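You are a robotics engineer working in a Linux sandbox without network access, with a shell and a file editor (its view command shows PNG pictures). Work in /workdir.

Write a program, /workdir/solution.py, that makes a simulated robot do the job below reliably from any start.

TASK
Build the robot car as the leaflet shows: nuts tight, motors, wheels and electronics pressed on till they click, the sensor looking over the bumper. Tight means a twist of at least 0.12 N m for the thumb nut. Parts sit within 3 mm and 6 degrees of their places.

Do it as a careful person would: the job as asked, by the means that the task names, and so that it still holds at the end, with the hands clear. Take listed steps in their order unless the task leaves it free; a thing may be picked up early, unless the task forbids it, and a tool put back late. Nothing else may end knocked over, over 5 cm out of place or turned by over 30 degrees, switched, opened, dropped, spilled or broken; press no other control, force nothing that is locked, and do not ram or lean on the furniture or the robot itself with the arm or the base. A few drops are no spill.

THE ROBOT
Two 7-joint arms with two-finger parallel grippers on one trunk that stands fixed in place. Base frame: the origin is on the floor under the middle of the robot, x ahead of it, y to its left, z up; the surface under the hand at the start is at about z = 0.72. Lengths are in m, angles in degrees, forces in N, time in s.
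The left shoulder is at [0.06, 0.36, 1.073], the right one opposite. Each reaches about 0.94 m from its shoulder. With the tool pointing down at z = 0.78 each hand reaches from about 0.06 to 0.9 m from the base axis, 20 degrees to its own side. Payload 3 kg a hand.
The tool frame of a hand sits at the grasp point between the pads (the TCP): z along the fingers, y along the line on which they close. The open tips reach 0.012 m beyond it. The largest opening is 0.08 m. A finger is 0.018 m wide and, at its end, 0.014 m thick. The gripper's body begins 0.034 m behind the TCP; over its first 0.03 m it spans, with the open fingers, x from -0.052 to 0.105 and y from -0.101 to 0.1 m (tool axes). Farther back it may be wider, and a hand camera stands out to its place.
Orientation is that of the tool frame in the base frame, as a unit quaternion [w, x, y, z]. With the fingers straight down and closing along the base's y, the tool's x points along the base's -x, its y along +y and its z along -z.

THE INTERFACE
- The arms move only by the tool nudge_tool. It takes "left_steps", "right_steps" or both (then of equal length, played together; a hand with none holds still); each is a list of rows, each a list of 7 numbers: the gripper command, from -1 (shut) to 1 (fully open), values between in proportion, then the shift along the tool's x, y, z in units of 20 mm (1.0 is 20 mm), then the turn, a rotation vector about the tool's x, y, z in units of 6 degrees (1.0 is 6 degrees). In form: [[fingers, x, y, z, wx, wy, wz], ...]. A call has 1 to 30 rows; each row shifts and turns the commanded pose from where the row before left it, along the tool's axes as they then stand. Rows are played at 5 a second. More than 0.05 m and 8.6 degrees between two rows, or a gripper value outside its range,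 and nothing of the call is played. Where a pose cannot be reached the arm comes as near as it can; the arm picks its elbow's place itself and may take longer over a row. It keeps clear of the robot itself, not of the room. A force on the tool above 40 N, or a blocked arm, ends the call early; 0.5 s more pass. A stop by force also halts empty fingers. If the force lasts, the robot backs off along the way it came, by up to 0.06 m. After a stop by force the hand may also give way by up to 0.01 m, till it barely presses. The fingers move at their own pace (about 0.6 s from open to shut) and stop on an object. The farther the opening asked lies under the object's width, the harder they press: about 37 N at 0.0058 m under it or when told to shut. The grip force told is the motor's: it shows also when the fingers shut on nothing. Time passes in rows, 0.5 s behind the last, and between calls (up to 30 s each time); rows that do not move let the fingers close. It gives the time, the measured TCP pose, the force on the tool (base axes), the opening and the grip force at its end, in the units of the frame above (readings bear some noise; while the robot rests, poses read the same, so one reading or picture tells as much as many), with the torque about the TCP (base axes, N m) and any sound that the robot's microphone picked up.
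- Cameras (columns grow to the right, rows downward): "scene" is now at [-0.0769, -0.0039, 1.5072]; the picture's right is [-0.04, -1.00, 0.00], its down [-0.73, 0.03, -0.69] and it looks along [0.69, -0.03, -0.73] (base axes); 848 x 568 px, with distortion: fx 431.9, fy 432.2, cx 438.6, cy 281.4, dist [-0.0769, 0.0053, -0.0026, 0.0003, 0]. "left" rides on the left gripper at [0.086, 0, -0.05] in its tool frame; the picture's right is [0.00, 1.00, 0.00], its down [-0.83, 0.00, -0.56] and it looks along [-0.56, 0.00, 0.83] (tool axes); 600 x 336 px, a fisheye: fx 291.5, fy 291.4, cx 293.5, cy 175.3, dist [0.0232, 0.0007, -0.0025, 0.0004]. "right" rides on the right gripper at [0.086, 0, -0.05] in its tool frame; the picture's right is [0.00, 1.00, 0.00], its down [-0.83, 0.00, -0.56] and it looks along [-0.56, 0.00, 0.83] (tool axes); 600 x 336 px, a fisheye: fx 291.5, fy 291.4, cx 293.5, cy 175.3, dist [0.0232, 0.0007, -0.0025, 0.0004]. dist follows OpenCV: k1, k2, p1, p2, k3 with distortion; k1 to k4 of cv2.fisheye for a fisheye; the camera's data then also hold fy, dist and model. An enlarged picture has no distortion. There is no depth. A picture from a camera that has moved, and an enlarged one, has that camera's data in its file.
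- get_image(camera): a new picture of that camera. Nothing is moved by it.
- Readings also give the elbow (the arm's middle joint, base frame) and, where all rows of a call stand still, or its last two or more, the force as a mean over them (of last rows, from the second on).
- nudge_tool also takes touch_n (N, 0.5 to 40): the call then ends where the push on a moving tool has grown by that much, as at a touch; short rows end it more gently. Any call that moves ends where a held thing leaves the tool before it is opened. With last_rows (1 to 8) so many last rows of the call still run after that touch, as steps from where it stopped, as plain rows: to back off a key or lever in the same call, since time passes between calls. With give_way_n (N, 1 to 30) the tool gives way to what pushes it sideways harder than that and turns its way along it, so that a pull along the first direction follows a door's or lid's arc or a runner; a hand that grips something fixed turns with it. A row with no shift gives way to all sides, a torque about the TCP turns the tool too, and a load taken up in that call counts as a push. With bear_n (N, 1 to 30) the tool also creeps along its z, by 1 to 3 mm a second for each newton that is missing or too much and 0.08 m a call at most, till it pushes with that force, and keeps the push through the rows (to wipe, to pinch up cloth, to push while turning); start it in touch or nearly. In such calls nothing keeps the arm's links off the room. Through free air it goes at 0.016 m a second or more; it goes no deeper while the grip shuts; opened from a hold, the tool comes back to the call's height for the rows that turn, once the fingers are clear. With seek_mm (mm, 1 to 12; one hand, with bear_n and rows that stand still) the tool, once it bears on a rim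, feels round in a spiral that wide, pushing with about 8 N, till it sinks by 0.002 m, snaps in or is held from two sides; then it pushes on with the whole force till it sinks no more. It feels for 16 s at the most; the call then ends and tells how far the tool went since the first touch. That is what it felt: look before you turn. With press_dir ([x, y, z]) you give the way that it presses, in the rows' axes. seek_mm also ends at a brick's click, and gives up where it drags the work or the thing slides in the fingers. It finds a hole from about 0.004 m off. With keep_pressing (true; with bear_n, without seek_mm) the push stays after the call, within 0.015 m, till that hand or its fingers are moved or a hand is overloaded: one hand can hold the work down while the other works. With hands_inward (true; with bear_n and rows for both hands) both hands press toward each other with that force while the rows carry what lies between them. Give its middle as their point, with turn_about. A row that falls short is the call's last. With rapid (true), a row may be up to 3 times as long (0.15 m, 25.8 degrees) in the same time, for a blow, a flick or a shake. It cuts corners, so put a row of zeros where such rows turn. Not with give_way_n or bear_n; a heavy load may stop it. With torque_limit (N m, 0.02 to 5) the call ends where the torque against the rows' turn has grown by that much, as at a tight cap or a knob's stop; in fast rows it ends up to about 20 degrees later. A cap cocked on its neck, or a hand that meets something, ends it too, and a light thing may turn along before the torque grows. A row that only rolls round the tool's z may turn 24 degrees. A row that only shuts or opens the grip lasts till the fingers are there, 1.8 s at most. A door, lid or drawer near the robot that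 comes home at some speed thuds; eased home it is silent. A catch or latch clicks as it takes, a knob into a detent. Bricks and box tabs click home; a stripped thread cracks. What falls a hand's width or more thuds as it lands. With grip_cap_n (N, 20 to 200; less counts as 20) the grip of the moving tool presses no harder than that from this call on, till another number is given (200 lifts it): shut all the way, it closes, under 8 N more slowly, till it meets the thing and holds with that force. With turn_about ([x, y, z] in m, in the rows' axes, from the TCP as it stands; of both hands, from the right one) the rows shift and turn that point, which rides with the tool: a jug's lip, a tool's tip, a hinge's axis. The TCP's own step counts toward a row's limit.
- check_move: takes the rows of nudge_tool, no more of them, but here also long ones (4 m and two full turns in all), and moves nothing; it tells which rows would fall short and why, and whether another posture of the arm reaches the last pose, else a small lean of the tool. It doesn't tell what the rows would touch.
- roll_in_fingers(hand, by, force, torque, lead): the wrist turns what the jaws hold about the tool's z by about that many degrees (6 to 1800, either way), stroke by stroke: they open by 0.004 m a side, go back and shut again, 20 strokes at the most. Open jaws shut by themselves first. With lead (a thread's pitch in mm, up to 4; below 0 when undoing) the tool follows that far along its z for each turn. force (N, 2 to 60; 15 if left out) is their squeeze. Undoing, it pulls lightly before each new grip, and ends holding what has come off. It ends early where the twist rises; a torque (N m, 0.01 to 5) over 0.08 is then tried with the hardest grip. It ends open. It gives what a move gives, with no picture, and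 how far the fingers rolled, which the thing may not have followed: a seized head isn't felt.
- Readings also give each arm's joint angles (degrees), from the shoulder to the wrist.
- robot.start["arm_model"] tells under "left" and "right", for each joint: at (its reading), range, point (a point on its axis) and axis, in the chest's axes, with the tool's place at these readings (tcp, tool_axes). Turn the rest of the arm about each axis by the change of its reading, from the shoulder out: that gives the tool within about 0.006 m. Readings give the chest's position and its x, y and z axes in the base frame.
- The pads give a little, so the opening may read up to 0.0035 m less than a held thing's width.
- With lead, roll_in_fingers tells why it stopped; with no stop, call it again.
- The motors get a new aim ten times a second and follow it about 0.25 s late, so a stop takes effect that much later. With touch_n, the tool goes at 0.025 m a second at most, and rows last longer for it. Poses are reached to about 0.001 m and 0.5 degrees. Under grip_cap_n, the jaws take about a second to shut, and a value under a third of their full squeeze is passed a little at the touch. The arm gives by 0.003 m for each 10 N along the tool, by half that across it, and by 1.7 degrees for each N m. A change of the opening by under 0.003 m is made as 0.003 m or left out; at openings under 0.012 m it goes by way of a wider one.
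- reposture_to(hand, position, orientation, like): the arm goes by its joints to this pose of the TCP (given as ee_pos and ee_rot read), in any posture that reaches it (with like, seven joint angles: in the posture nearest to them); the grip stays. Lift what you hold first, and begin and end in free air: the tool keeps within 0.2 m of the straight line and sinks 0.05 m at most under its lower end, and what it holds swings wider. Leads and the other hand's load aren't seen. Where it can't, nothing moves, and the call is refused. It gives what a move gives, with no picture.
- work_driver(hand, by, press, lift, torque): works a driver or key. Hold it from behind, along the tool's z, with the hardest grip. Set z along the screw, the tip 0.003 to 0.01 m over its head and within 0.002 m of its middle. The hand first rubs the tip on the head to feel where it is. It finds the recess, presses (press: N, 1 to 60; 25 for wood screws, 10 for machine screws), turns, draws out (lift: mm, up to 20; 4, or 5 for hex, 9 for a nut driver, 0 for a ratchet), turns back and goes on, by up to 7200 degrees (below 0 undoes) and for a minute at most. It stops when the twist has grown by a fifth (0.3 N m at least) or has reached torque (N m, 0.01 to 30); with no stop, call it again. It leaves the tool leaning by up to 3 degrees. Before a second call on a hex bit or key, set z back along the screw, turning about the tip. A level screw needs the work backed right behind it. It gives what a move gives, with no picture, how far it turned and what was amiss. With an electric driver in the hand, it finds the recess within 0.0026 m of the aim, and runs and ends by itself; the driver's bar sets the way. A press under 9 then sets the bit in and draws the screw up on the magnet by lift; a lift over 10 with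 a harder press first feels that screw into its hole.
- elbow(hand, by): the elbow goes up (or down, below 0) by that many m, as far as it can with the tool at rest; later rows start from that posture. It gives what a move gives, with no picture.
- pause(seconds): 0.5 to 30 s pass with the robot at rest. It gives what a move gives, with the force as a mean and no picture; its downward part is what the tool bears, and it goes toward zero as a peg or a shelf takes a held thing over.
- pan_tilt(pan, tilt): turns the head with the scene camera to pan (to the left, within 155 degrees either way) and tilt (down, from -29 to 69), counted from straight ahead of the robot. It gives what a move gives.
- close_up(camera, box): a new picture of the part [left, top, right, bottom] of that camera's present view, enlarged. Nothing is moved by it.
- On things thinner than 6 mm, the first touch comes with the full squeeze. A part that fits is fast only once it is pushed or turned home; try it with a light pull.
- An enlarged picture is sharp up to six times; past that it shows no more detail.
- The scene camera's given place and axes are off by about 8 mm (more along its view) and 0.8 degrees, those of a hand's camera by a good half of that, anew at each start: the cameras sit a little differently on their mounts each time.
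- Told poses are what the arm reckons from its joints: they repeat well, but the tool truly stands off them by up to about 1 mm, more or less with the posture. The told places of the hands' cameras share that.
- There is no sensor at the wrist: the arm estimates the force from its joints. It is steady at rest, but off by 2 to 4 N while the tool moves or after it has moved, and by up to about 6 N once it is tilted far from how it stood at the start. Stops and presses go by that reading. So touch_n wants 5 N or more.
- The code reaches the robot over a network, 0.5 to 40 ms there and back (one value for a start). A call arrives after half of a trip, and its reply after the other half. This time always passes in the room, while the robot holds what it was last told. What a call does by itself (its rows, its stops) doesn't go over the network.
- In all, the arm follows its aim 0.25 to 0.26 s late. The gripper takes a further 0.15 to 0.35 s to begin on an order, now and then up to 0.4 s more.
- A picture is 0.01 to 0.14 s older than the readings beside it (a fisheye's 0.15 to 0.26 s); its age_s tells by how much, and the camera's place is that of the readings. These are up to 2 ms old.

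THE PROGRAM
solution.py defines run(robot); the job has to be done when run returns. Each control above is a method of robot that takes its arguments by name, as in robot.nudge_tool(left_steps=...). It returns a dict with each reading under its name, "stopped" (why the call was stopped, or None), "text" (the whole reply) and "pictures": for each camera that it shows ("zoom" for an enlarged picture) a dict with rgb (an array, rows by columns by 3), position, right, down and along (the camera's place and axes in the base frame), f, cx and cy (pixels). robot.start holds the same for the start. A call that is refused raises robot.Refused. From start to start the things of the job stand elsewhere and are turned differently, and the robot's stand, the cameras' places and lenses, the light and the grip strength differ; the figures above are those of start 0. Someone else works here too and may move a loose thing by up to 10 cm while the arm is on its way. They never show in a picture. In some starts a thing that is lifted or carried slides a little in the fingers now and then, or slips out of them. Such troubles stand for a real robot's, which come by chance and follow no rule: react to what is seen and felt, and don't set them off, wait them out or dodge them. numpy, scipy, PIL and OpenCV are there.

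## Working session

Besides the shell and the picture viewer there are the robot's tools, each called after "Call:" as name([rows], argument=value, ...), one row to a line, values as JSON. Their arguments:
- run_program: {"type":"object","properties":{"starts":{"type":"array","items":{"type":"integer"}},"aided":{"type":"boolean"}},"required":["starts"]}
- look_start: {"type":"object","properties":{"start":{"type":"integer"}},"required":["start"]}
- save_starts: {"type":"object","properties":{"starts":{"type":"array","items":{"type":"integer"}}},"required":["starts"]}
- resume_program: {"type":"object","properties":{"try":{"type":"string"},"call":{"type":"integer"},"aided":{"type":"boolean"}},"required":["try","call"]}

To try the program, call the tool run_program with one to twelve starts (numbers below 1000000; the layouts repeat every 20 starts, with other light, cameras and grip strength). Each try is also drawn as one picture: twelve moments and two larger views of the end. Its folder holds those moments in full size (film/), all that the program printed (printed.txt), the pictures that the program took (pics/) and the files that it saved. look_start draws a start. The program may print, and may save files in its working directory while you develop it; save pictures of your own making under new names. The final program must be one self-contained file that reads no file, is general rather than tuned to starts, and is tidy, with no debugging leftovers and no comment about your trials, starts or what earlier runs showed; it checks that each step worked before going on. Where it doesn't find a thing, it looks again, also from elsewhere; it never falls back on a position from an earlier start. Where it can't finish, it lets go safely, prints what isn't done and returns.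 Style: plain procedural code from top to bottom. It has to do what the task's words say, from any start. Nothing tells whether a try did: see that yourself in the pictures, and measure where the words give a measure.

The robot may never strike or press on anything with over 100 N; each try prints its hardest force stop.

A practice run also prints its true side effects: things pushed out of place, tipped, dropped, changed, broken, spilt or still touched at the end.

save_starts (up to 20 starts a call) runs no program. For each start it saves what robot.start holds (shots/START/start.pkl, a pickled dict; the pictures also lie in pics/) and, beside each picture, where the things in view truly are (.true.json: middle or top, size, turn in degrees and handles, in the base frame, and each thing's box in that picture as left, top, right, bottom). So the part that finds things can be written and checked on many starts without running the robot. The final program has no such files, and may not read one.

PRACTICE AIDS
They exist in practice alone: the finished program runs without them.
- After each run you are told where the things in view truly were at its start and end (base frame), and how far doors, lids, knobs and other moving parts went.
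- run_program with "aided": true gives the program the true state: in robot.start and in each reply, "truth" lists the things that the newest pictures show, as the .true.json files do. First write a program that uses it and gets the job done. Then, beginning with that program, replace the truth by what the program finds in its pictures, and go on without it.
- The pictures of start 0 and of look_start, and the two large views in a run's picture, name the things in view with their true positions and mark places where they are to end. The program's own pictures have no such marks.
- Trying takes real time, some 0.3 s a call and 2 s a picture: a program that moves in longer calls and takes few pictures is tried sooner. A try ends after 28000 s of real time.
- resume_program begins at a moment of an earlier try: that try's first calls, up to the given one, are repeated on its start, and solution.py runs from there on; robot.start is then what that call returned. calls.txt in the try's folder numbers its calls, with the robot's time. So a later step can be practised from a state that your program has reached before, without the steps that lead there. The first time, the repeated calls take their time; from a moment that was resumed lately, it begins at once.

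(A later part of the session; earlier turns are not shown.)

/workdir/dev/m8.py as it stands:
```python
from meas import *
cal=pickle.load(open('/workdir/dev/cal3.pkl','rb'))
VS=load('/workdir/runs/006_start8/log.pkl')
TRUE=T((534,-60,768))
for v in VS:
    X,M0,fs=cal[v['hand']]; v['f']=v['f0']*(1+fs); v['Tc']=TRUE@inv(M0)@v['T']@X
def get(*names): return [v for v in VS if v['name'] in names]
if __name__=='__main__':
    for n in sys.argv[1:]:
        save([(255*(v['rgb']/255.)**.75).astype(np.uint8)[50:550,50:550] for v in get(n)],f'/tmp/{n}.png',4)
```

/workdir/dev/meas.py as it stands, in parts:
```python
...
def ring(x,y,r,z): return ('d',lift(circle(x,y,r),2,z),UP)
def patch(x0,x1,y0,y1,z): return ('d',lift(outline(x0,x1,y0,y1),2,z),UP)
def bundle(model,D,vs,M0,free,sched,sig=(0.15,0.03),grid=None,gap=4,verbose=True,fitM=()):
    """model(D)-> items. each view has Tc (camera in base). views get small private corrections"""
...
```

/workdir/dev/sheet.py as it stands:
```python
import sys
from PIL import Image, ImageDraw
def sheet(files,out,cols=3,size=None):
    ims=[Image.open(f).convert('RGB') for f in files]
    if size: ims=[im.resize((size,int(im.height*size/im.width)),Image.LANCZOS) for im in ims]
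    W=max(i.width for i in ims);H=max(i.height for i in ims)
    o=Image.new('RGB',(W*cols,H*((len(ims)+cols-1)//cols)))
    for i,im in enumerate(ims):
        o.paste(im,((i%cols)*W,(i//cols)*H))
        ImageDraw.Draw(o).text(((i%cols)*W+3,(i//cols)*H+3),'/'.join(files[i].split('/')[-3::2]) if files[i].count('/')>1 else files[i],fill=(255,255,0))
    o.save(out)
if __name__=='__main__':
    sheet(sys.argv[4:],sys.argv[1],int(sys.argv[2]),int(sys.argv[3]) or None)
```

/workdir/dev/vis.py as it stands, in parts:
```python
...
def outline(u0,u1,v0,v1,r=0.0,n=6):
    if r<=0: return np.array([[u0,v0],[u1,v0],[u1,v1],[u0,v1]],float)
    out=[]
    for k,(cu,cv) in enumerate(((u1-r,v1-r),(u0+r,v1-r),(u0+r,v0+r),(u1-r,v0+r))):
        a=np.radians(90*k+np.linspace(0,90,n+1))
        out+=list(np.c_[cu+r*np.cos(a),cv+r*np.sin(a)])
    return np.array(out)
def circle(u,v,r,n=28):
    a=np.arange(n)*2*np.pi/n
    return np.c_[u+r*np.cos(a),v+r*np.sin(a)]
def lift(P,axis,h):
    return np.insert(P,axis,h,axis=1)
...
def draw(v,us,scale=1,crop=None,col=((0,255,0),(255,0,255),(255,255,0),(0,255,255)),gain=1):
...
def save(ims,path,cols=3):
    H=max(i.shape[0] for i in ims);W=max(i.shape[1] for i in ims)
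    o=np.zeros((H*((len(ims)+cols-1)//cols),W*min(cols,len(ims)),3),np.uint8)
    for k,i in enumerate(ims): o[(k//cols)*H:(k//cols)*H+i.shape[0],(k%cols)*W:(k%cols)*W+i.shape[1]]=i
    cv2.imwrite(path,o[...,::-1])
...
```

View /tmp/a.png

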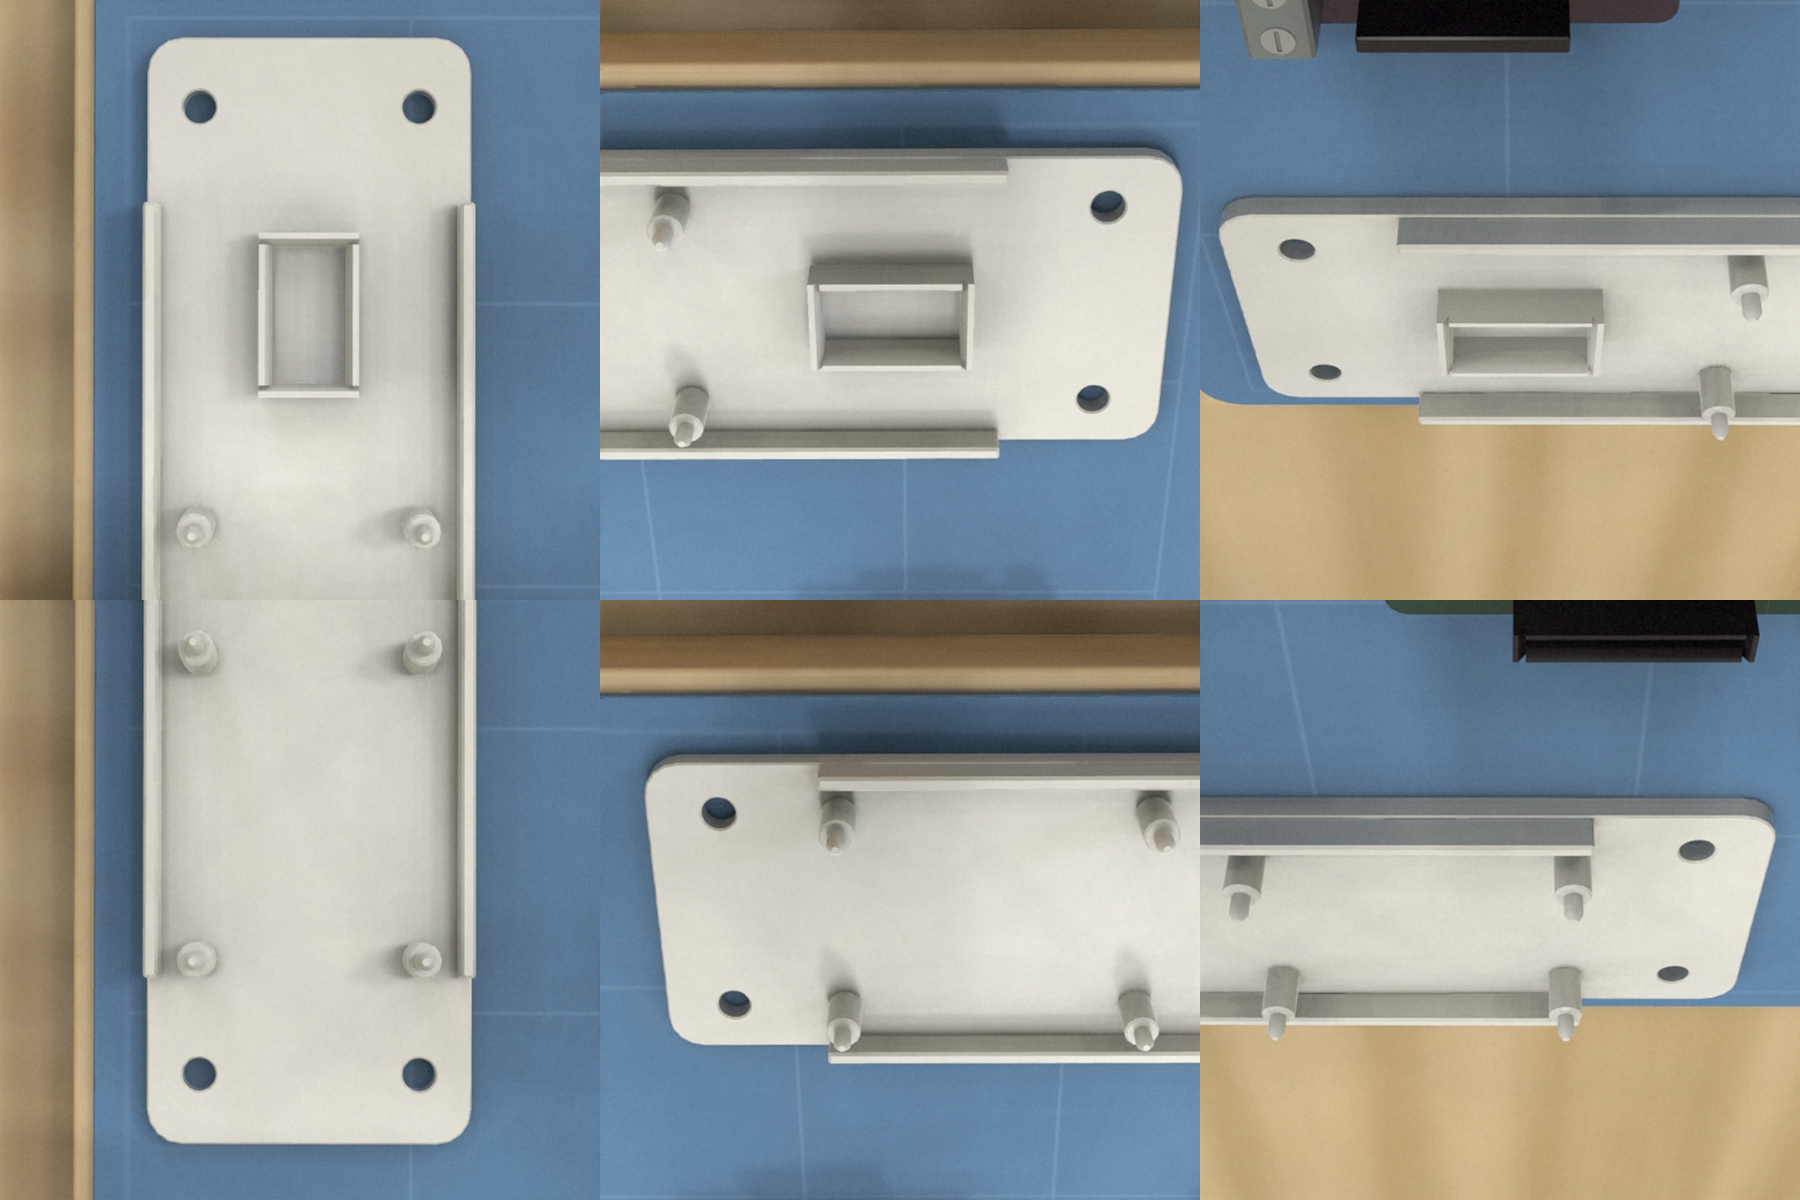

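View /tmp/b.png

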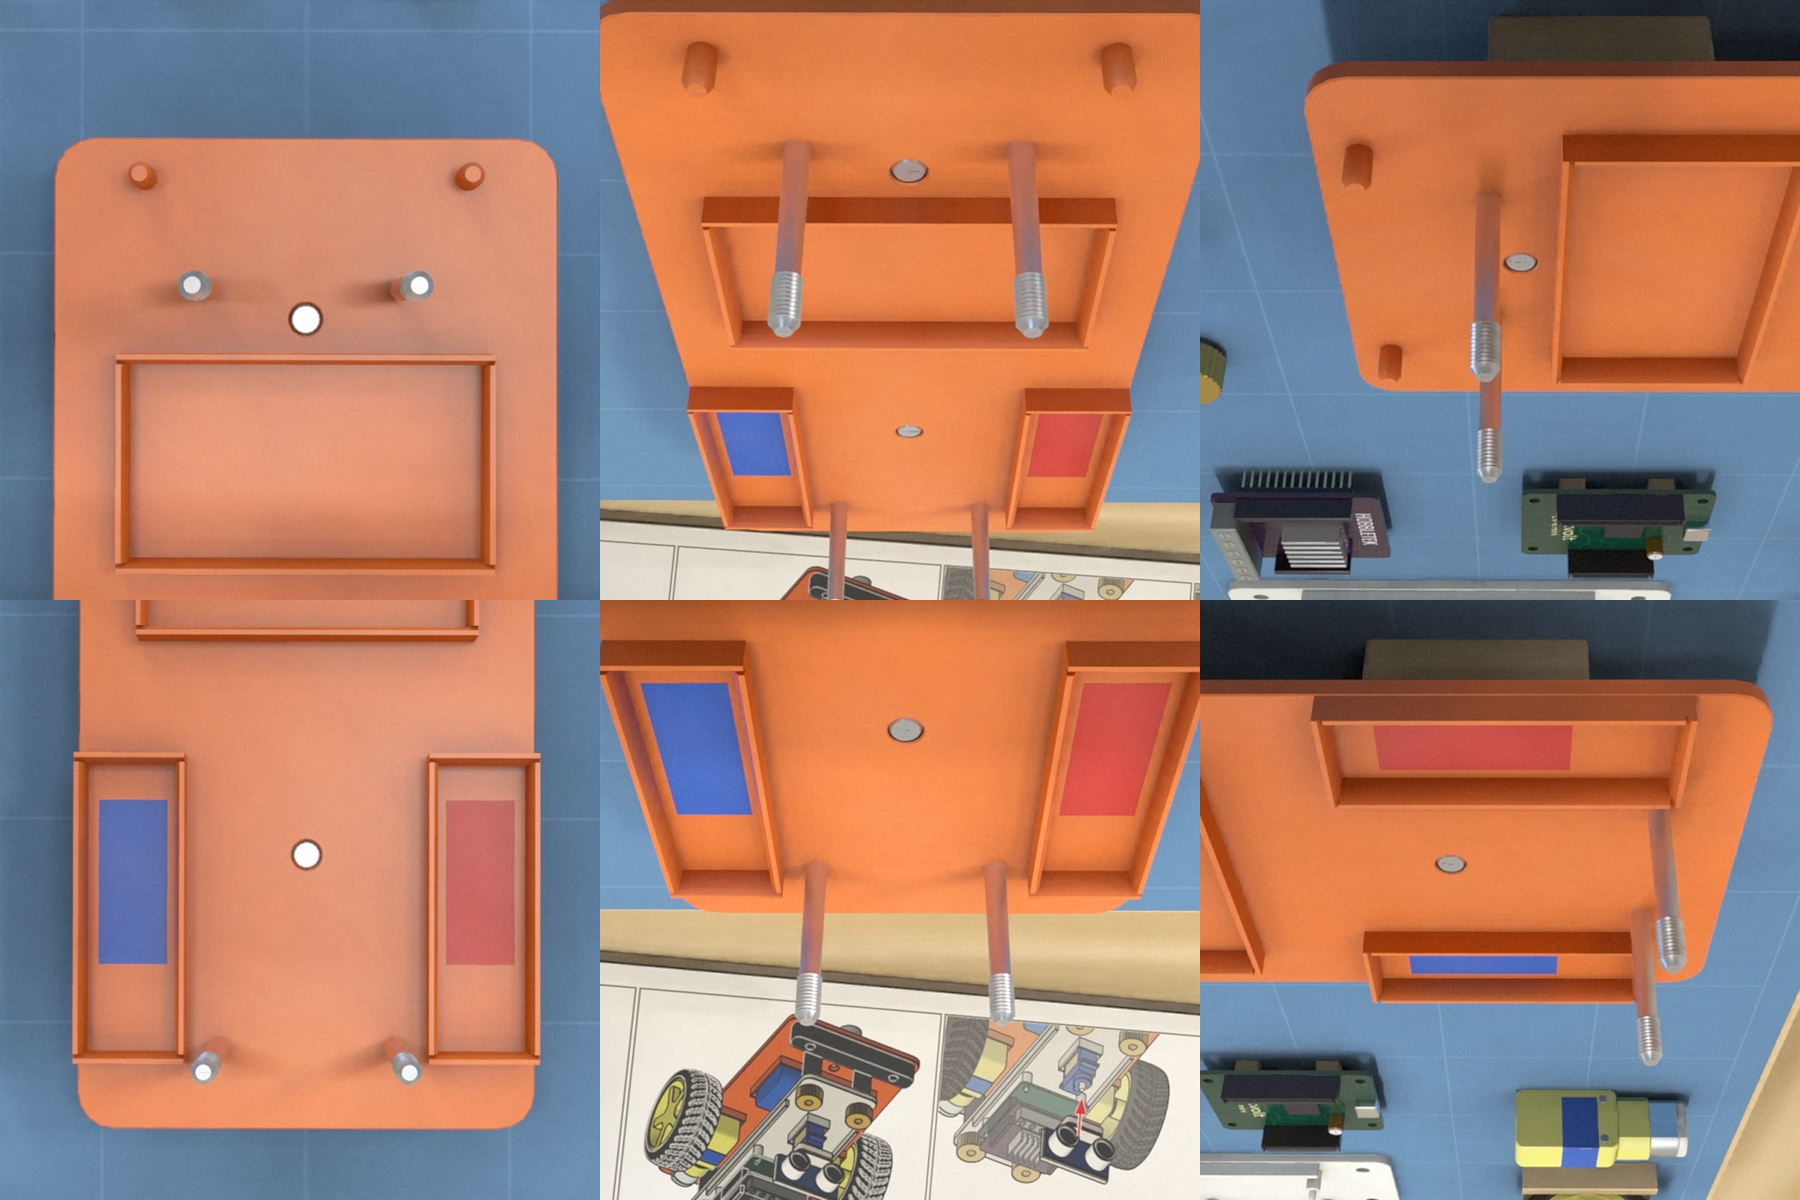

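```bash
cd /workdir/dev; cat > fitparts.py <<'EOF'
from m8 import *
def ringy(x,z,r,y,s): return ('d',lift(circle(x,z,r),1,y),(0,s,0))
def walls(x0,x1,y0,y1,z0,z1,t=2.0,c=1.2,ch=2.5):
    out=[]
    for ax,(a,b,lo,hi) in ((0,(x0,x1,y0,y1)),(1,(y0,y1,x0,x1))):
        for e,s in ((a,1),(b,-1)):
            prof=[(e,z0),(e+s*t,z0),(e+s*t,z1-ch),(e+s*(t-c),z1),(e,z1)]
            out.append(('o',np.array([(u,w,z) if ax==0 else (w,u,z) for u,z in prof for w in (lo,hi)],float)))
    return out
def flats(x0,x1,r,w,z):
    a=np.arcsin(w/r); t=np.linspace(-a,a,7)
    P=np.r_[np.c_[r*np.sin(t),z+r*np.cos(t)],np.c_[-r*np.sin(t),z-r*np.cos(t)]]
    return np.r_[lift(P,0,x0),lift(P,0,x1)]
P={}
def chassis(g):
    it=[('s',box(-g.L,g.L,-g.w,g.w,-g.th,0,g.r)),ring(g.s1,0,g.sr,0),ring(g.s2,0,g.sr,0)]
    for s in(1,-1):
        it.append(patch(g.px0,g.px1,s*g.py0,s*g.py1,0))
        for x in(g.sx0,g.sx1):
            it.append(('o',rod(x,s*g.sy,[(g.st,g.sR),(g.sh-g.sc,g.sR),(g.sh,g.sR2)])))
            it.append(ring(x,s*g.sy,g.sR2,g.sh+.01))
            it.append(('h',cyl(x,s*g.sy,2.3,0,g.st)))
        it.append(('o',rod(g.pegx,s*g.pegy,[(0,g.pegr),(g.pegh-2,g.pegr),(g.pegh,g.pegr-1)])))
        it+=walls(g.mx0,g.mx1,*sorted((s*g.my0,s*g.my1)),0,g.mh)
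    it+=walls(g.bx0,g.bx1,-g.by,g.by,0,g.bh)
    return it
P['chassis']=(chassis,dict(L=96,w=50,r=8,th=3,px0=24.3,px1=60.2,py0=30.5,py1=45.5,s1=-60,s2=36,sr=2.9,sx0=-66,sx1=78,sy=19,sh=39.5,st=29,sc=2,sR=2.5,sR2=1.3,pegx=-88,pegy=32,pegh=8.5,pegr=2.4,
   mx0=14.7,mx1=80.7,my0=26.2,my1=49.8,mh=6,bx0=-53,bx1=-11,by=36.4,bh=6),['chF','chR','cal'],(531,-60,768),[],(0,1,2,5))
def motor(g):
    return [('o',box(g.x0,g.x1,-g.w,g.w,0,g.h,g.r,1)),('o',flats(g.x1,g.x2,g.r2,g.w2,11)),('o',flats(g.x2,g.x3,g.r3,g.w3,11)),
      ('o',cyl(g.sx,g.sz,g.cr,g.w,g.cy,1)),('o',rod(g.sx,g.sz,[(g.cy,g.sr),(g.sy-1.8,g.sr),(g.sy,g.sr-1)],1)),
      patch(g.b0,g.b1,-g.w,g.w,g.h+.1)]+[('d',lift(outline(g.b0,g.b1,g.bz,g.h),1,s*(g.w+.1)),(0,s,0)) for s in(1,-1)]
P['motor']=(motor,dict(x0=-30.5,x1=5.5,x2=17,x3=30.5,w=9.5,h=22,r=3,r2=11,w2=8.5,r3=10,w3=7.5,sx=-19,sz=11,cr=4,cy=13,sr=2.7,sy=22,b0=-14.5,b1=-1.5,bz=3),['motor'],(612,125,740),['x0'],(0,1,5))
def wheel(g):
    return [('o',rod(0,0,[(-g.w,g.r0),(-g.w+1.2,g.r1),(-g.w+5,g.R-.3),(0,g.R),(g.w-5,g.R-.3),(g.w-1.2,g.r1),(g.w,g.r0)],1)),ringy(0,0,g.rim,-g.wi,-1),ringy(0,0,g.rim,g.wo,1),ringy(0,0,g.hr,-g.hy,-1),
       ('h',box(-26,26,-20,-14,-33,-18)),('h',box(-26,26,14,20,-33,-18))]
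P['wheel']=(wheel,dict(w=13,r0=26,r1=31,R=33,rim=24.5,wi=13.1,wo=13.1,hr=5.5,hy=13.2),['wheel'],(611,208,773),[],(0,1,2,5))
def battery(g):
    a=np.linspace(-np.pi/2,np.pi/2,13); pts=[]
    for y,k in ((-g.L,g.e),(-g.L+g.e,0),(g.L-g.e,0),(g.L,g.e)):
        r=g.h/2-k; pts+=[(s*(g.w-g.h/2+r*np.cos(t)),y,g.h/2+r*np.sin(t)) for s in(1,-1) for t in a]
    return [('o',np.array(pts)),patch(g.l0,g.l1,-g.ly,g.ly,g.h+.05)]
P['battery']=(battery,dict(L=34,w=18.5,h=19,e=1.2,l0=-8,l1=8,ly=22),['battery'],(522,195,740),[],(0,1,5))
def bumper(g):
    return [('s',box(-g.w,g.w,-g.L,g.L,0,g.h,g.r)),ring(g.hx,g.hy,g.hr,g.h),ring(g.hx,-g.hy,g.hr,g.h)]
P['bumper']=(bumper,dict(L=46,w=6.5,h=14,r=5,hx=0,hy=32,hr=3),['bumper'],(377,165,740),[],(0,1,5))
def spacer(g): return [('s',cyl(0,0,g.r,0,g.h)),ring(0,0,g.hr,g.h)]
P['spacer']=(spacer,dict(r=6,h=26,hr=3.6),['spacer'],(432,70,740),[],(0,1))
P['nut']=(spacer,dict(r=8.8,h=11,hr=2.6),['nut'],(385,18,740),[],(0,1))
def servo(g):
    return [('s',box(-g.L,g.L,-g.w,g.w,0,g.h)),('s',box(-g.tL,g.tL,-g.w,g.w,g.t0,g.t1)),('s',cyl(g.sx,0,g.cr,g.h,g.ch)),('o',rod(g.sx,0,[(g.ch,g.sr),(g.sh-1.2,g.sr),(g.sh,g.sr-.8)])),
      ('o',cyl(g.kx,0,2.8,g.h,g.ch))]+[('d',lift(outline(-g.lx,g.lx,g.l0,g.l1),1,s*(g.w+.05)),(0,s,0)) for s in(1,-1)]
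P['servo']=(servo,dict(L=11.3,w=6,h=22,tL=16,t0=15.5,t1=17.5,sx=-5.5,cr=5.8,ch=26,sr=2.4,sh=31,kx=2,lx=9,l0=5,l1=14),['servo'],(447,222,740),[],(0,1,5))
def sensor(g):
    it=[('s',box(-g.bL,g.bL,-g.bw,g.bw,0,g.bh,3)),('s',box(-g.L,g.L,g.y0,g.y1,g.z0,g.z1,1,1)),('s',box(-g.pL,g.pL,g.py,g.y0,g.pz0,g.pz1))]
    for s in(1,-1): it+=[('o',cyl(s*g.ex,g.ez,g.er,g.ey,g.py,1)),ringy(s*g.ex,g.ez,g.ir,g.ey-.01,-1)]
    return it
P['sensor']=(sensor,dict(bL=13,bw=10,bh=9,L=24,y0=1.5,y1=5.5,z0=9,z1=33,pL=22.5,py=0,pz0=11,pz1=32,ex=13,ez=21,er=8,ey=-12,ir=6.3),['sensor'],(447,165,740),[],(0,1,5))
def board(g):
    it=[('s',box(-g.L,g.L,-g.w,g.w,0,g.t,3)),('o',box(g.a0,g.a1,g.ay0,g.ay1,g.t,g.h)),('o',box(g.b0,g.b1,-g.ay1,-g.ay0,g.t,g.h)),patch(g.c0,g.c1,-g.cw,g.cw,g.cz),('o',box(g.u0,g.u1,-g.uw,g.uw,g.t,g.uz)),ring(g.kx,g.ky,2.4,g.kz)]
    return it+[ring(a*g.hx,b*g.hy,g.hr,g.t) for a in(1,-1) for b in(1,-1)]
P['board']=(board,dict(L=30,w=24,t=1.6,a0=-19,a1=19,b0=-14,b1=14,ay0=19.4,ay1=23.8,h=10,c0=-3,c1=9,cw=6,cz=3,u0=22.5,u1=31,uw=4.4,uz=4.8,kx=14,ky=-11,kz=8,hx=26,hy=19,hr=1.8),['board'],(502,-230,747),[],(0,1,2,5))
def shield(g):
    it=[('s',box(-g.L,g.L,-g.w,g.w,g.z0,g.z1,2.5)),('o',box(g.a0,g.a1,g.ay0,g.ay1,g.z1,g.h)),('o',box(g.b0,g.b1,-g.ay1,-g.ay0,g.z1,g.h)),('s',box(g.t0,g.t1,-g.tw,g.tw,g.z1,g.th)),('o',box(g.k0,g.k1,-g.kw,g.kw,g.z1,g.kh))]
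    return it+[ring(g.sx,(i-2.5)*g.sp,g.sr,g.th+.1) for i in range(6)]
P['shield']=(shield,dict(L=26,w=24,z0=8,z1=9.6,a0=-17.8,a1=17.8,b0=-12.7,b1=12.7,ay0=20.3,ay1=22.8,h=16,t0=-25,t1=-17,tw=21,th=19,k0=-5,k1=13,kw=10,kh=20,sx=-21,sp=7,sr=2),['shield'],(405,-230,740),[],(0,1,5))
def deck(g):
    it=[('s',box(-g.L,g.L,-g.w,g.w,0,g.t,6))]+walls(g.p0,g.p1,-g.pw,g.pw,g.t,g.ph)
    for s in(1,-1):
        it+=[('o',box(-g.rL,g.rL,*sorted((s*g.ry,s*g.w)),g.t,g.rh))]+[ring(x,s*g.hy,g.hr,g.t) for x in(-g.hx,g.hx)]
        for x in(g.k0,g.k1): it+=[('s',cyl(x,s*g.ky,g.kr,g.t,g.kh)),('o',rod(x,s*g.ky,[(g.kh,g.nr),(g.nh-1.5,g.nr),(g.nh,.7)]))]
    return it
P['deck']=(deck,dict(L=84,w=28,t=3,p0=-49,p1=-21.5,pw=8.4,ph=11,rL=54,ry=26,rh=10,hx=72,hy=19,hr=2.8,k0=1,k1=53,ky=19,kr=3,kh=12,nr=1.5,nh=17.5),['deck','deckF','deckR'],(445,-328,740),[],(0,1,5))
if __name__=='__main__':
  for n in sys.argv[1:]:
    f,D,names,p,fixed,fm=P[n]; vs=[v for v in get(*names) if not(n=='motor' and v['view']==(-90,-22,0))]
    print('==',n)
    _,M,_=bundle(f,D,vs,T(p),[],(30,30,20,14,10),fitM=fm,verbose=False)
    D,M,dl=bundle(f,D,vs,M,[k for k in D if k not in fixed],(12,12,10,8,6,5,4,3,3,2,2),fitM=fm,sig=(0.25,0.05))
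    save([draw(v,[v['s']['u']],gain=1.3)[40:560,40:560] for v in [vs[i] for i in((0,1,3,5) if n not in('deck','chassis') else (1,4,13,14))]],f'/tmp/{n}.png',4)
EOF
python3 fitparts.py chassis motor wheel battery bumper spacer nut servo sensor board shield deck; python3 sheet.py /tmp/a.png 1 0 /tmp/{motor,wheel,battery}.png;  python3 sheet.py /tmp/b.png 1 0 /tmp/{servo,sensor,shield}.png; python3 sheet.py /tmp/c.png 1 0 /tmp/{bumper,board,deck}.png
```

```text
== chassis
rms 0.36 pose [530.98 -59.84 768.51   0.     0.    -0.  ] {'L': 95.95, 'w': 49.96, 'r': 8.3, 'th': 3.53, 'px0': 24.11, 'px1': 60.06, 'py0': 30.48, 'py1': 45.48, 's1': -59.95, 's2': 36.01, 'sr': 2.66, 'sx0': -65.93, 'sx1': 77.98, 'sy': 18.97, 'sh': 37.23, 'st': 27.56, 'sc': 1.74, 'sR': 2.5, 'sR2': 1.41, 'pegx': -87.91, 'pegy': 31.98, 'pegh': 8.68, 'pegr': 2.43, 'mx0': 14.55, 'mx1': 80.99, 'my0': 26.17, 'my1': 49.95, 'mh': 5.34, 'bx0': -52.96, 'bx1': -10.68, 'by': 36.76, 'bh': 4.68}
   view shifts [0.19 0.31 0.32]
== motor
rms 0.33 pose [611.68 125.53 740.     0.     0.    -0.02] {'x1': 5.99, 'x2': 17.75, 'x3': 30.92, 'w': 9.47, 'h': 22.27, 'r': 2.6, 'r2': 11.16, 'w2': 8.78, 'r3': 10.08, 'w3': 7.76, 'sx': -19.46, 'sz': 11.13, 'cr': 4.23, 'cy': 13.34, 'sr': 2.76, 'sy': 22.68, 'b0': -13.91, 'b1': -0.96, 'bz': 2.95}
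   view shifts [0.25 0.44 0.19]
== wheel
rms 0.37 pose [610.92 207.95 773.51   0.     0.    -0.05] {'w': 12.75, 'r0': 28.72, 'r1': 31.15, 'R': 32.98, 'rim': 24.85, 'wi': 12.2, 'wo': 12.12, 'hr': 6.08, 'hy': 12.7}
   view shifts [0.3  0.33 0.21]
== battery
rms 0.33 pose [521.62 195.05 740.     0.     0.    -0.02] {'L': 33.9, 'w': 18.71, 'h': 19.31, 'e': 1.09, 'l0': -8.56, 'l1': 8.51, 'ly': 22.04}
   view shifts [0.27 0.16 0.19]
== bumper
rms 0.29 pose [376.52 164.93 740.     0.     0.    -0.01] {'L': 45.89, 'w': 6.51, 'h': 13.65, 'r': 5.21, 'hx': -0.04, 'hy': 32.06, 'hr': 2.94}
   view shifts [0.28 0.27 0.38]
== spacer
rms 0.35 pose [432.02  69.75 740.     0.     0.     0.  ] {'r': 6.18, 'h': 25.55, 'hr': 2.97}
   view shifts [0.16 0.29 0.14]
== nut
rms 0.51 pose [384.96  17.9  740.     0.     0.     0.  ] {'r': 8.8, 'h': 10.52, 'hr': 2.58}
   view shifts [0.17 0.26 0.15]
== servo
rms 0.48 pose [448.49 224.93 740.     0.     0.    -0.44] {'L': 11.28, 'w': 5.86, 'h': 22.66, 'tL': 16.04, 't0': 15.71, 't1': 17.66, 'sx': -5.51, 'cr': 5.91, 'ch': 26.17, 'sr': 2.45, 'sh': 31.39, 'kx': 1.48, 'lx': 9.07, 'l0': 6.03, 'l1': 12.21}
   view shifts [0.41 0.22 0.28]
== sensor
rms 0.41 pose [445.17 167.81 740.     0.     0.     0.02] {'bL': 12.76, 'bw': 10.27, 'bh': 8.7, 'L': 22.97, 'y0': 0.91, 'y1': 5.62, 'z0': 9.42, 'z1': 32.55, 'pL': 21.99, 'py': -0.76, 'pz0': 10.59, 'pz1': 32.17, 'ex': 12.73, 'ez': 21.3, 'er': 7.51, 'ey': -13.1, 'ir': 6.27}
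   view shifts [0.2  0.41 0.21]
== board
rms 0.32 pose [ 501.94 -229.95  748.05    0.      0.     -0.  ] {'L': 29.94, 'w': 23.94, 't': 1.58, 'a0': -19.34, 'a1': 19.37, 'b0': -14.25, 'b1': 14.28, 'ay0': 19.88, 'ay1': 23.63, 'h': 10.03, 'c0': -3.07, 'c1': 9.04, 'cw': 6.07, 'cz': 2.9, 'u0': 22.82, 'u1': 30.17, 'uw': 4.37, 'uz': 4.82, 'kx': 13.97, 'ky': -10.99, 'kz': 7.65, 'hx': 25.93, 'hy': 18.94, 'hr': 1.75}
   view shifts [0.13 0.16 0.09]
== shield
rms 0.39 pose [ 402.7  -229.63  740.      0.      0.     -0.  ] {'L': 25.38, 'w': 24.08, 'z0': 8.78, 'z1': 10.27, 'a0': -18.29, 'a1': 17.01, 'b0': -13.3, 'b1': 11.98, 'ay0': 20.32, 'ay1': 22.88, 'h': 16.17, 't0': -25.38, 't1': -17.11, 'tw': 21.09, 'th': 18.94, 'k0': -5.65, 'k1': 12.31, 'kw': 10.04, 'kh': 19.34, 'sx': -21.14, 'sp': 7.07, 'sr': 1.71}
   view shifts [0.38 0.49 0.18]
== deck
rms 0.35 pose [ 445.27 -328.44  740.      0.      0.     -0.01] {'L': 84.54, 'w': 28.26, 't': 3.42, 'p0': -49.2, 'p1': -22.32, 'pw': 8.51, 'ph': 10.13, 'rL': 55.26, 'ry': 25.94, 'rh': 9.45, 'hx': 72.47, 'hy': 19.15, 'hr': 2.84, 'k0': -0.02, 'k1': 52.33, 'ky': 19.17, 'kr': 2.96, 'kh': 12.32, 'nr': 1.49, 'nh': 17.32}
   view shifts [0.69 0.73 0.91]
```

View /tmp/b.png

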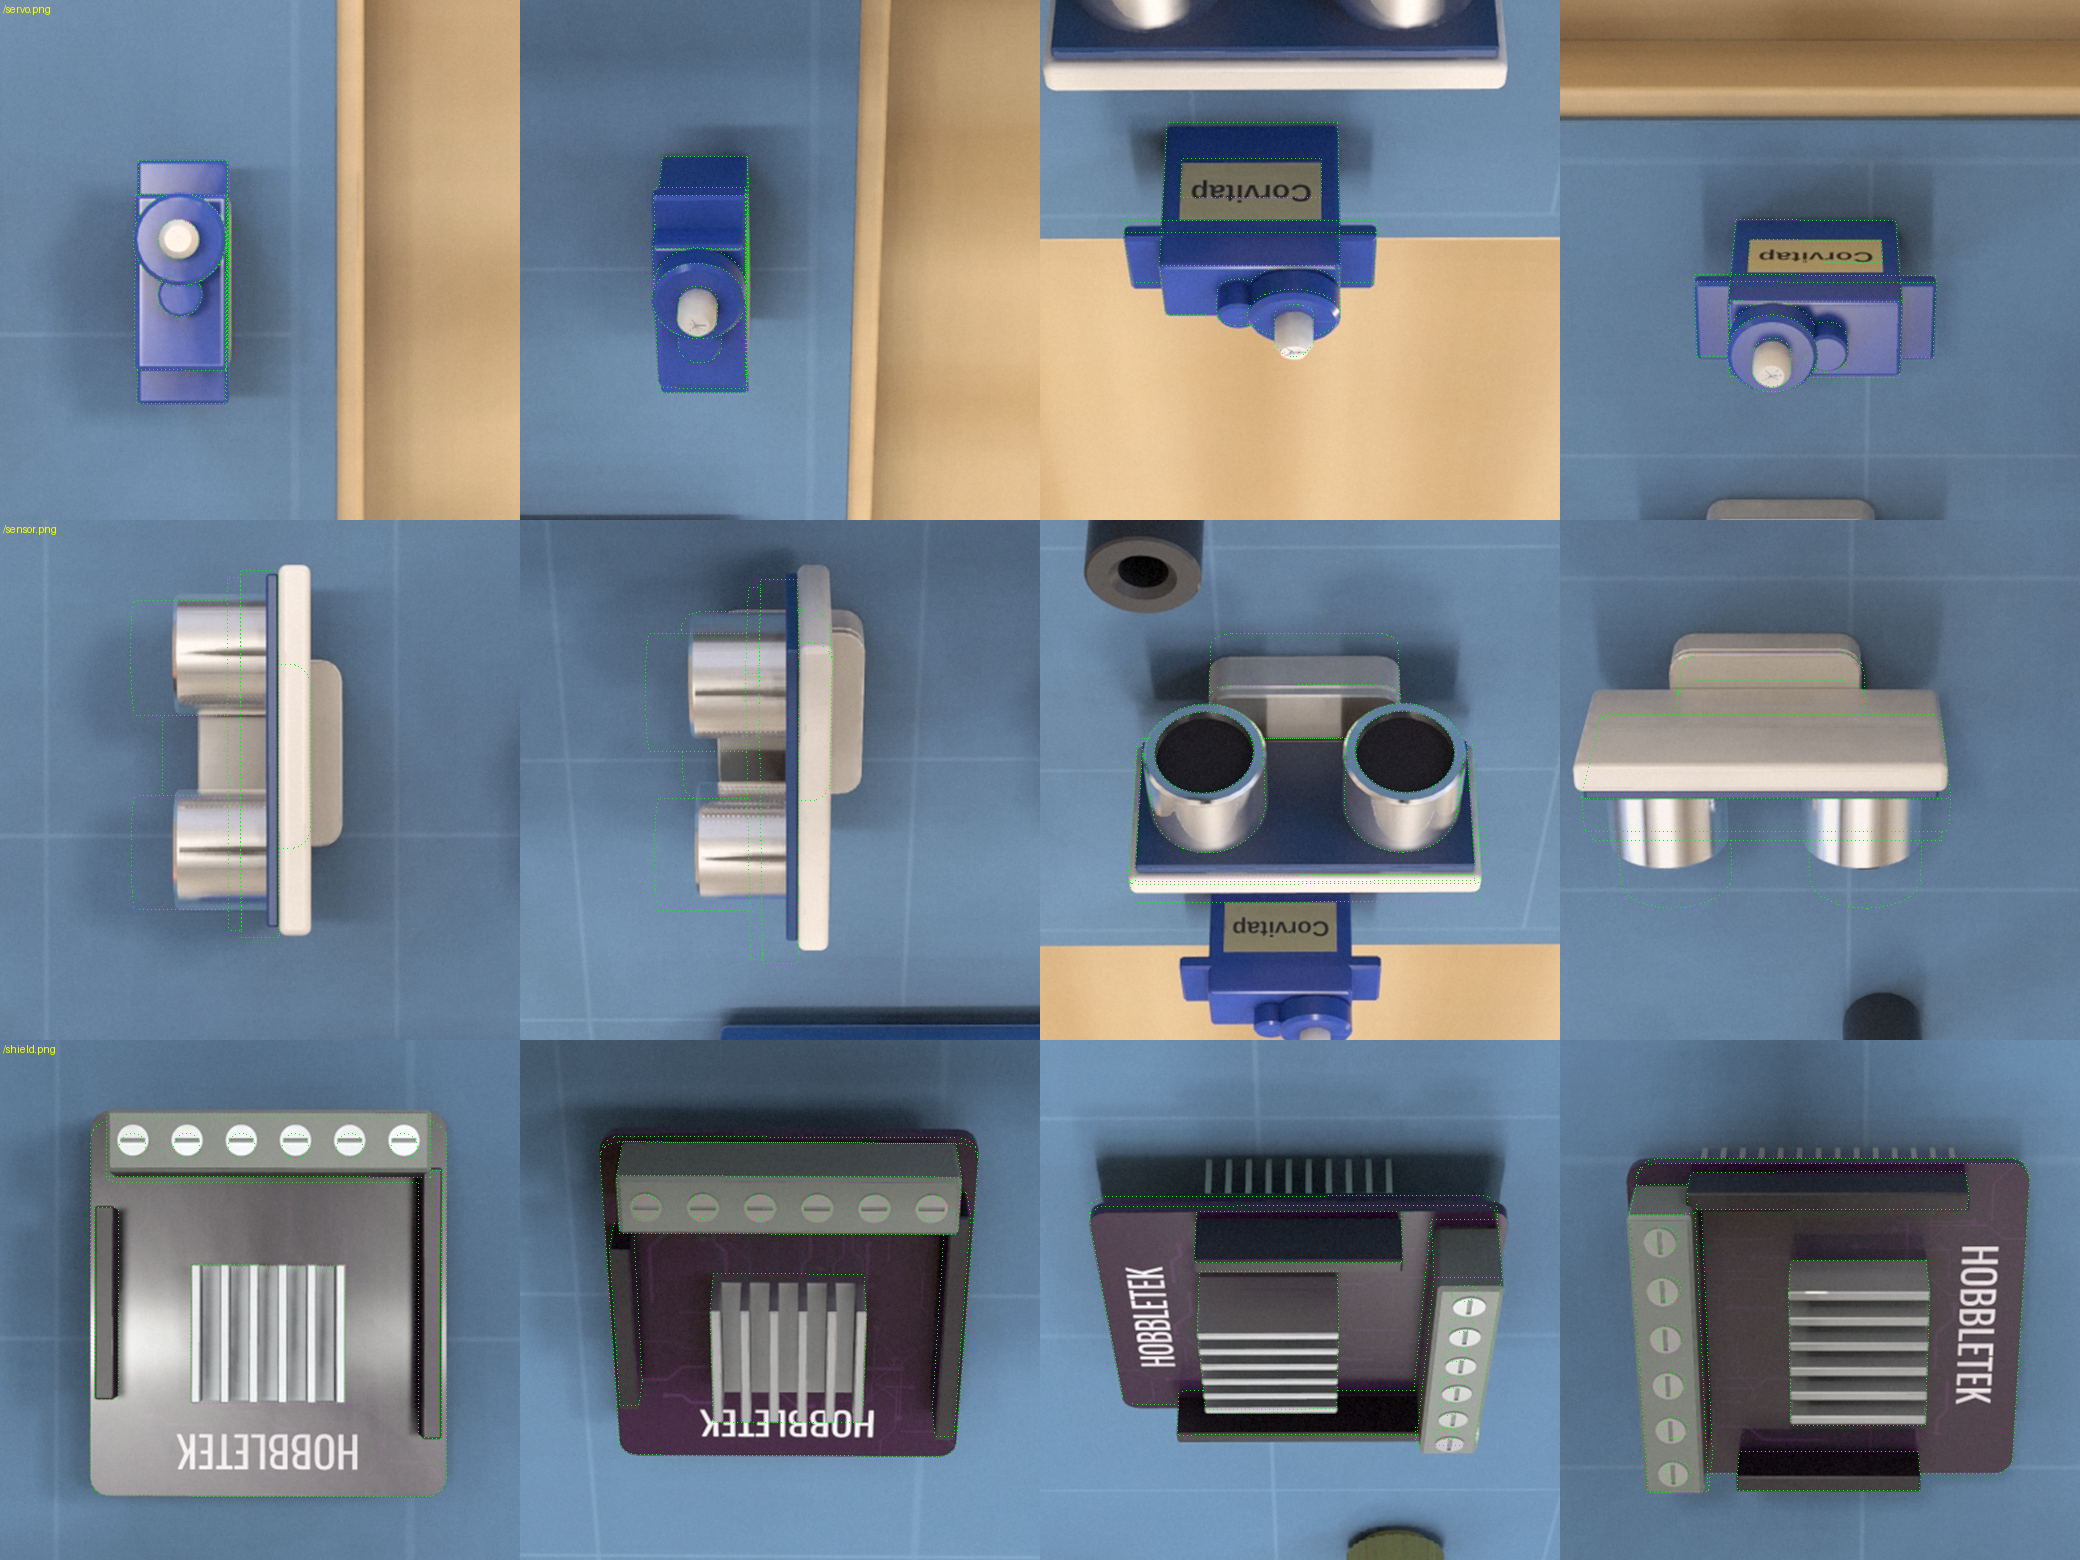

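```bash
cd /workdir/dev; python3 - <<'EOF'
from fitparts import *
def ref(n,p,upd,fixed=(),views=(0,1,3,5),sched=(8,8,6,6,5,4,4,3,3,2,2),pre=(20,14,10),names=None,sc=1):
    f,D,nm,_,fx,fm=P[n]; D={**D,**upd}; vs=[v for v in get(*(names or nm)) if not(n=='motor' and v['view']==(-90,-22,0))]
    print('==',n)
    _,M,_=bundle(f,D,vs,T(p),[],pre,fitM=fm,verbose=False)
    D,M,dl=bundle(f,D,vs,M,[k for k in D if k not in list(fx)+list(fixed)],sched,fitM=fm,sig=(0.25,0.05))
    print(np.array(dl).T[:3])
    return [draw(v,[v['s']['u']],gain=1.3)[40:560,40:560] for v in [vs[i] for i in views]]
ims=ref('sensor',(447,172,740),dict(L=23,y0=1.6,y1=5.6,z0=9,z1=33,pL=22,py=0,pz0=11,pz1=32),pre=(10,8))
ims+=ref('shield',(402,-230,740),dict(L=26,z0=7,z1=8.6,h=15.6,t0=-24.5,t1=-16.5,sx=-20.5,th=18.6,k0=-5,k1=13,kh=19),pre=(10,8))
ims+=ref('deck',(445,-328,740),dict(k0=0,k1=52,kh=12,ph=10,rh=9,rL=55,p0=-49,p1=-22,nh=17.3),pre=(10,8),names=['deckF','deckR'],views=(2,3,8,13))
save(ims,'/tmp/a.png',4)
EOF
```

```text
== sensor
rms 0.38 pose [446.98 171.89 740.     0.     0.    -0.01] {'bL': 13.56, 'bw': 10.08, 'bh': 7.49, 'L': 22.89, 'y0': 1.08, 'y1': 5.04, 'z0': 7.55, 'z1': 31.49, 'pL': 21.18, 'py': -0.48, 'pz0': 10.09, 'pz1': 31.5, 'ex': 13.07, 'ez': 20.22, 'er': 7.9, 'ey': -12.36, 'ir': 6.21}
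   view shifts [0.43 0.3  0.34]
[[-0.3   0.76  0.52 -0.22 -0.32 -0.48  0.03]
 [ 0.24  0.3  -0.21  0.12  0.32 -0.3  -0.47]
 [ 0.31  0.19  0.69  0.88  0.36 -0.21  0.06]]
== shield
rms 0.43 pose [ 402.09 -229.74  740.      0.      0.     -0.02] {'L': 26.17, 'w': 24.11, 'z0': 8.6, 'z1': 8.82, 'a0': -17.81, 'a1': 17.48, 'b0': -12.71, 'b1': 12.46, 'ay0': 19.81, 'ay1': 23.28, 'h': 15.55, 't0': -24.91, 't1': -17.21, 'tw': 21.03, 'th': 19.03, 'k0': -5.13, 'k1': 12.85, 'kw': 10.02, 'kh': 19.09, 'sx': -21.23, 'sp': 7.03, 'sr': 1.94}
   view shifts [0.28 0.41 0.53]
[[ 0.14  0.18  0.42  0.13 -0.15 -0.41 -0.31]
 [-0.28 -0.04  0.01 -0.46  0.38 -0.4   0.78]
 [-0.97  0.83 -0.25  0.29 -0.3   0.2   0.19]]
== deck
rms 0.37 pose [ 445.   -328.21  740.      0.      0.     -0.01] {'L': 84.52, 'w': 28.57, 't': 3.39, 'p0': -49.13, 'p1': -22.25, 'pw': 8.5, 'ph': 9.99, 'rL': 55.33, 'ry': 25.89, 'rh': 7.41, 'hx': 72.45, 'hy': 19.15, 'hr': 2.86, 'k0': 0.09, 'k1': 52.41, 'ky': 19.13, 'kr': 2.96, 'kh': 12.1, 'nr': 1.49, 'nh': 17.1}
   view shifts [0.42 0.64 0.75]
[[ 0.   -0.55  0.91  0.48  0.37  0.44 -0.16 -0.14 -0.07 -0.12  0.05 -0.62 -0.03 -0.57]
 [ 0.63  0.78  0.02  0.38  0.33  0.33 -0.11  0.49 -0.17 -0.21 -1.12  0.72 -1.2  -0.87]
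 [-0.6  -0.74 -0.23 -0.3   0.88  1.04  1.68  1.04  0.89  0.65 -0.19  1.54  0.44  0.64]]
```

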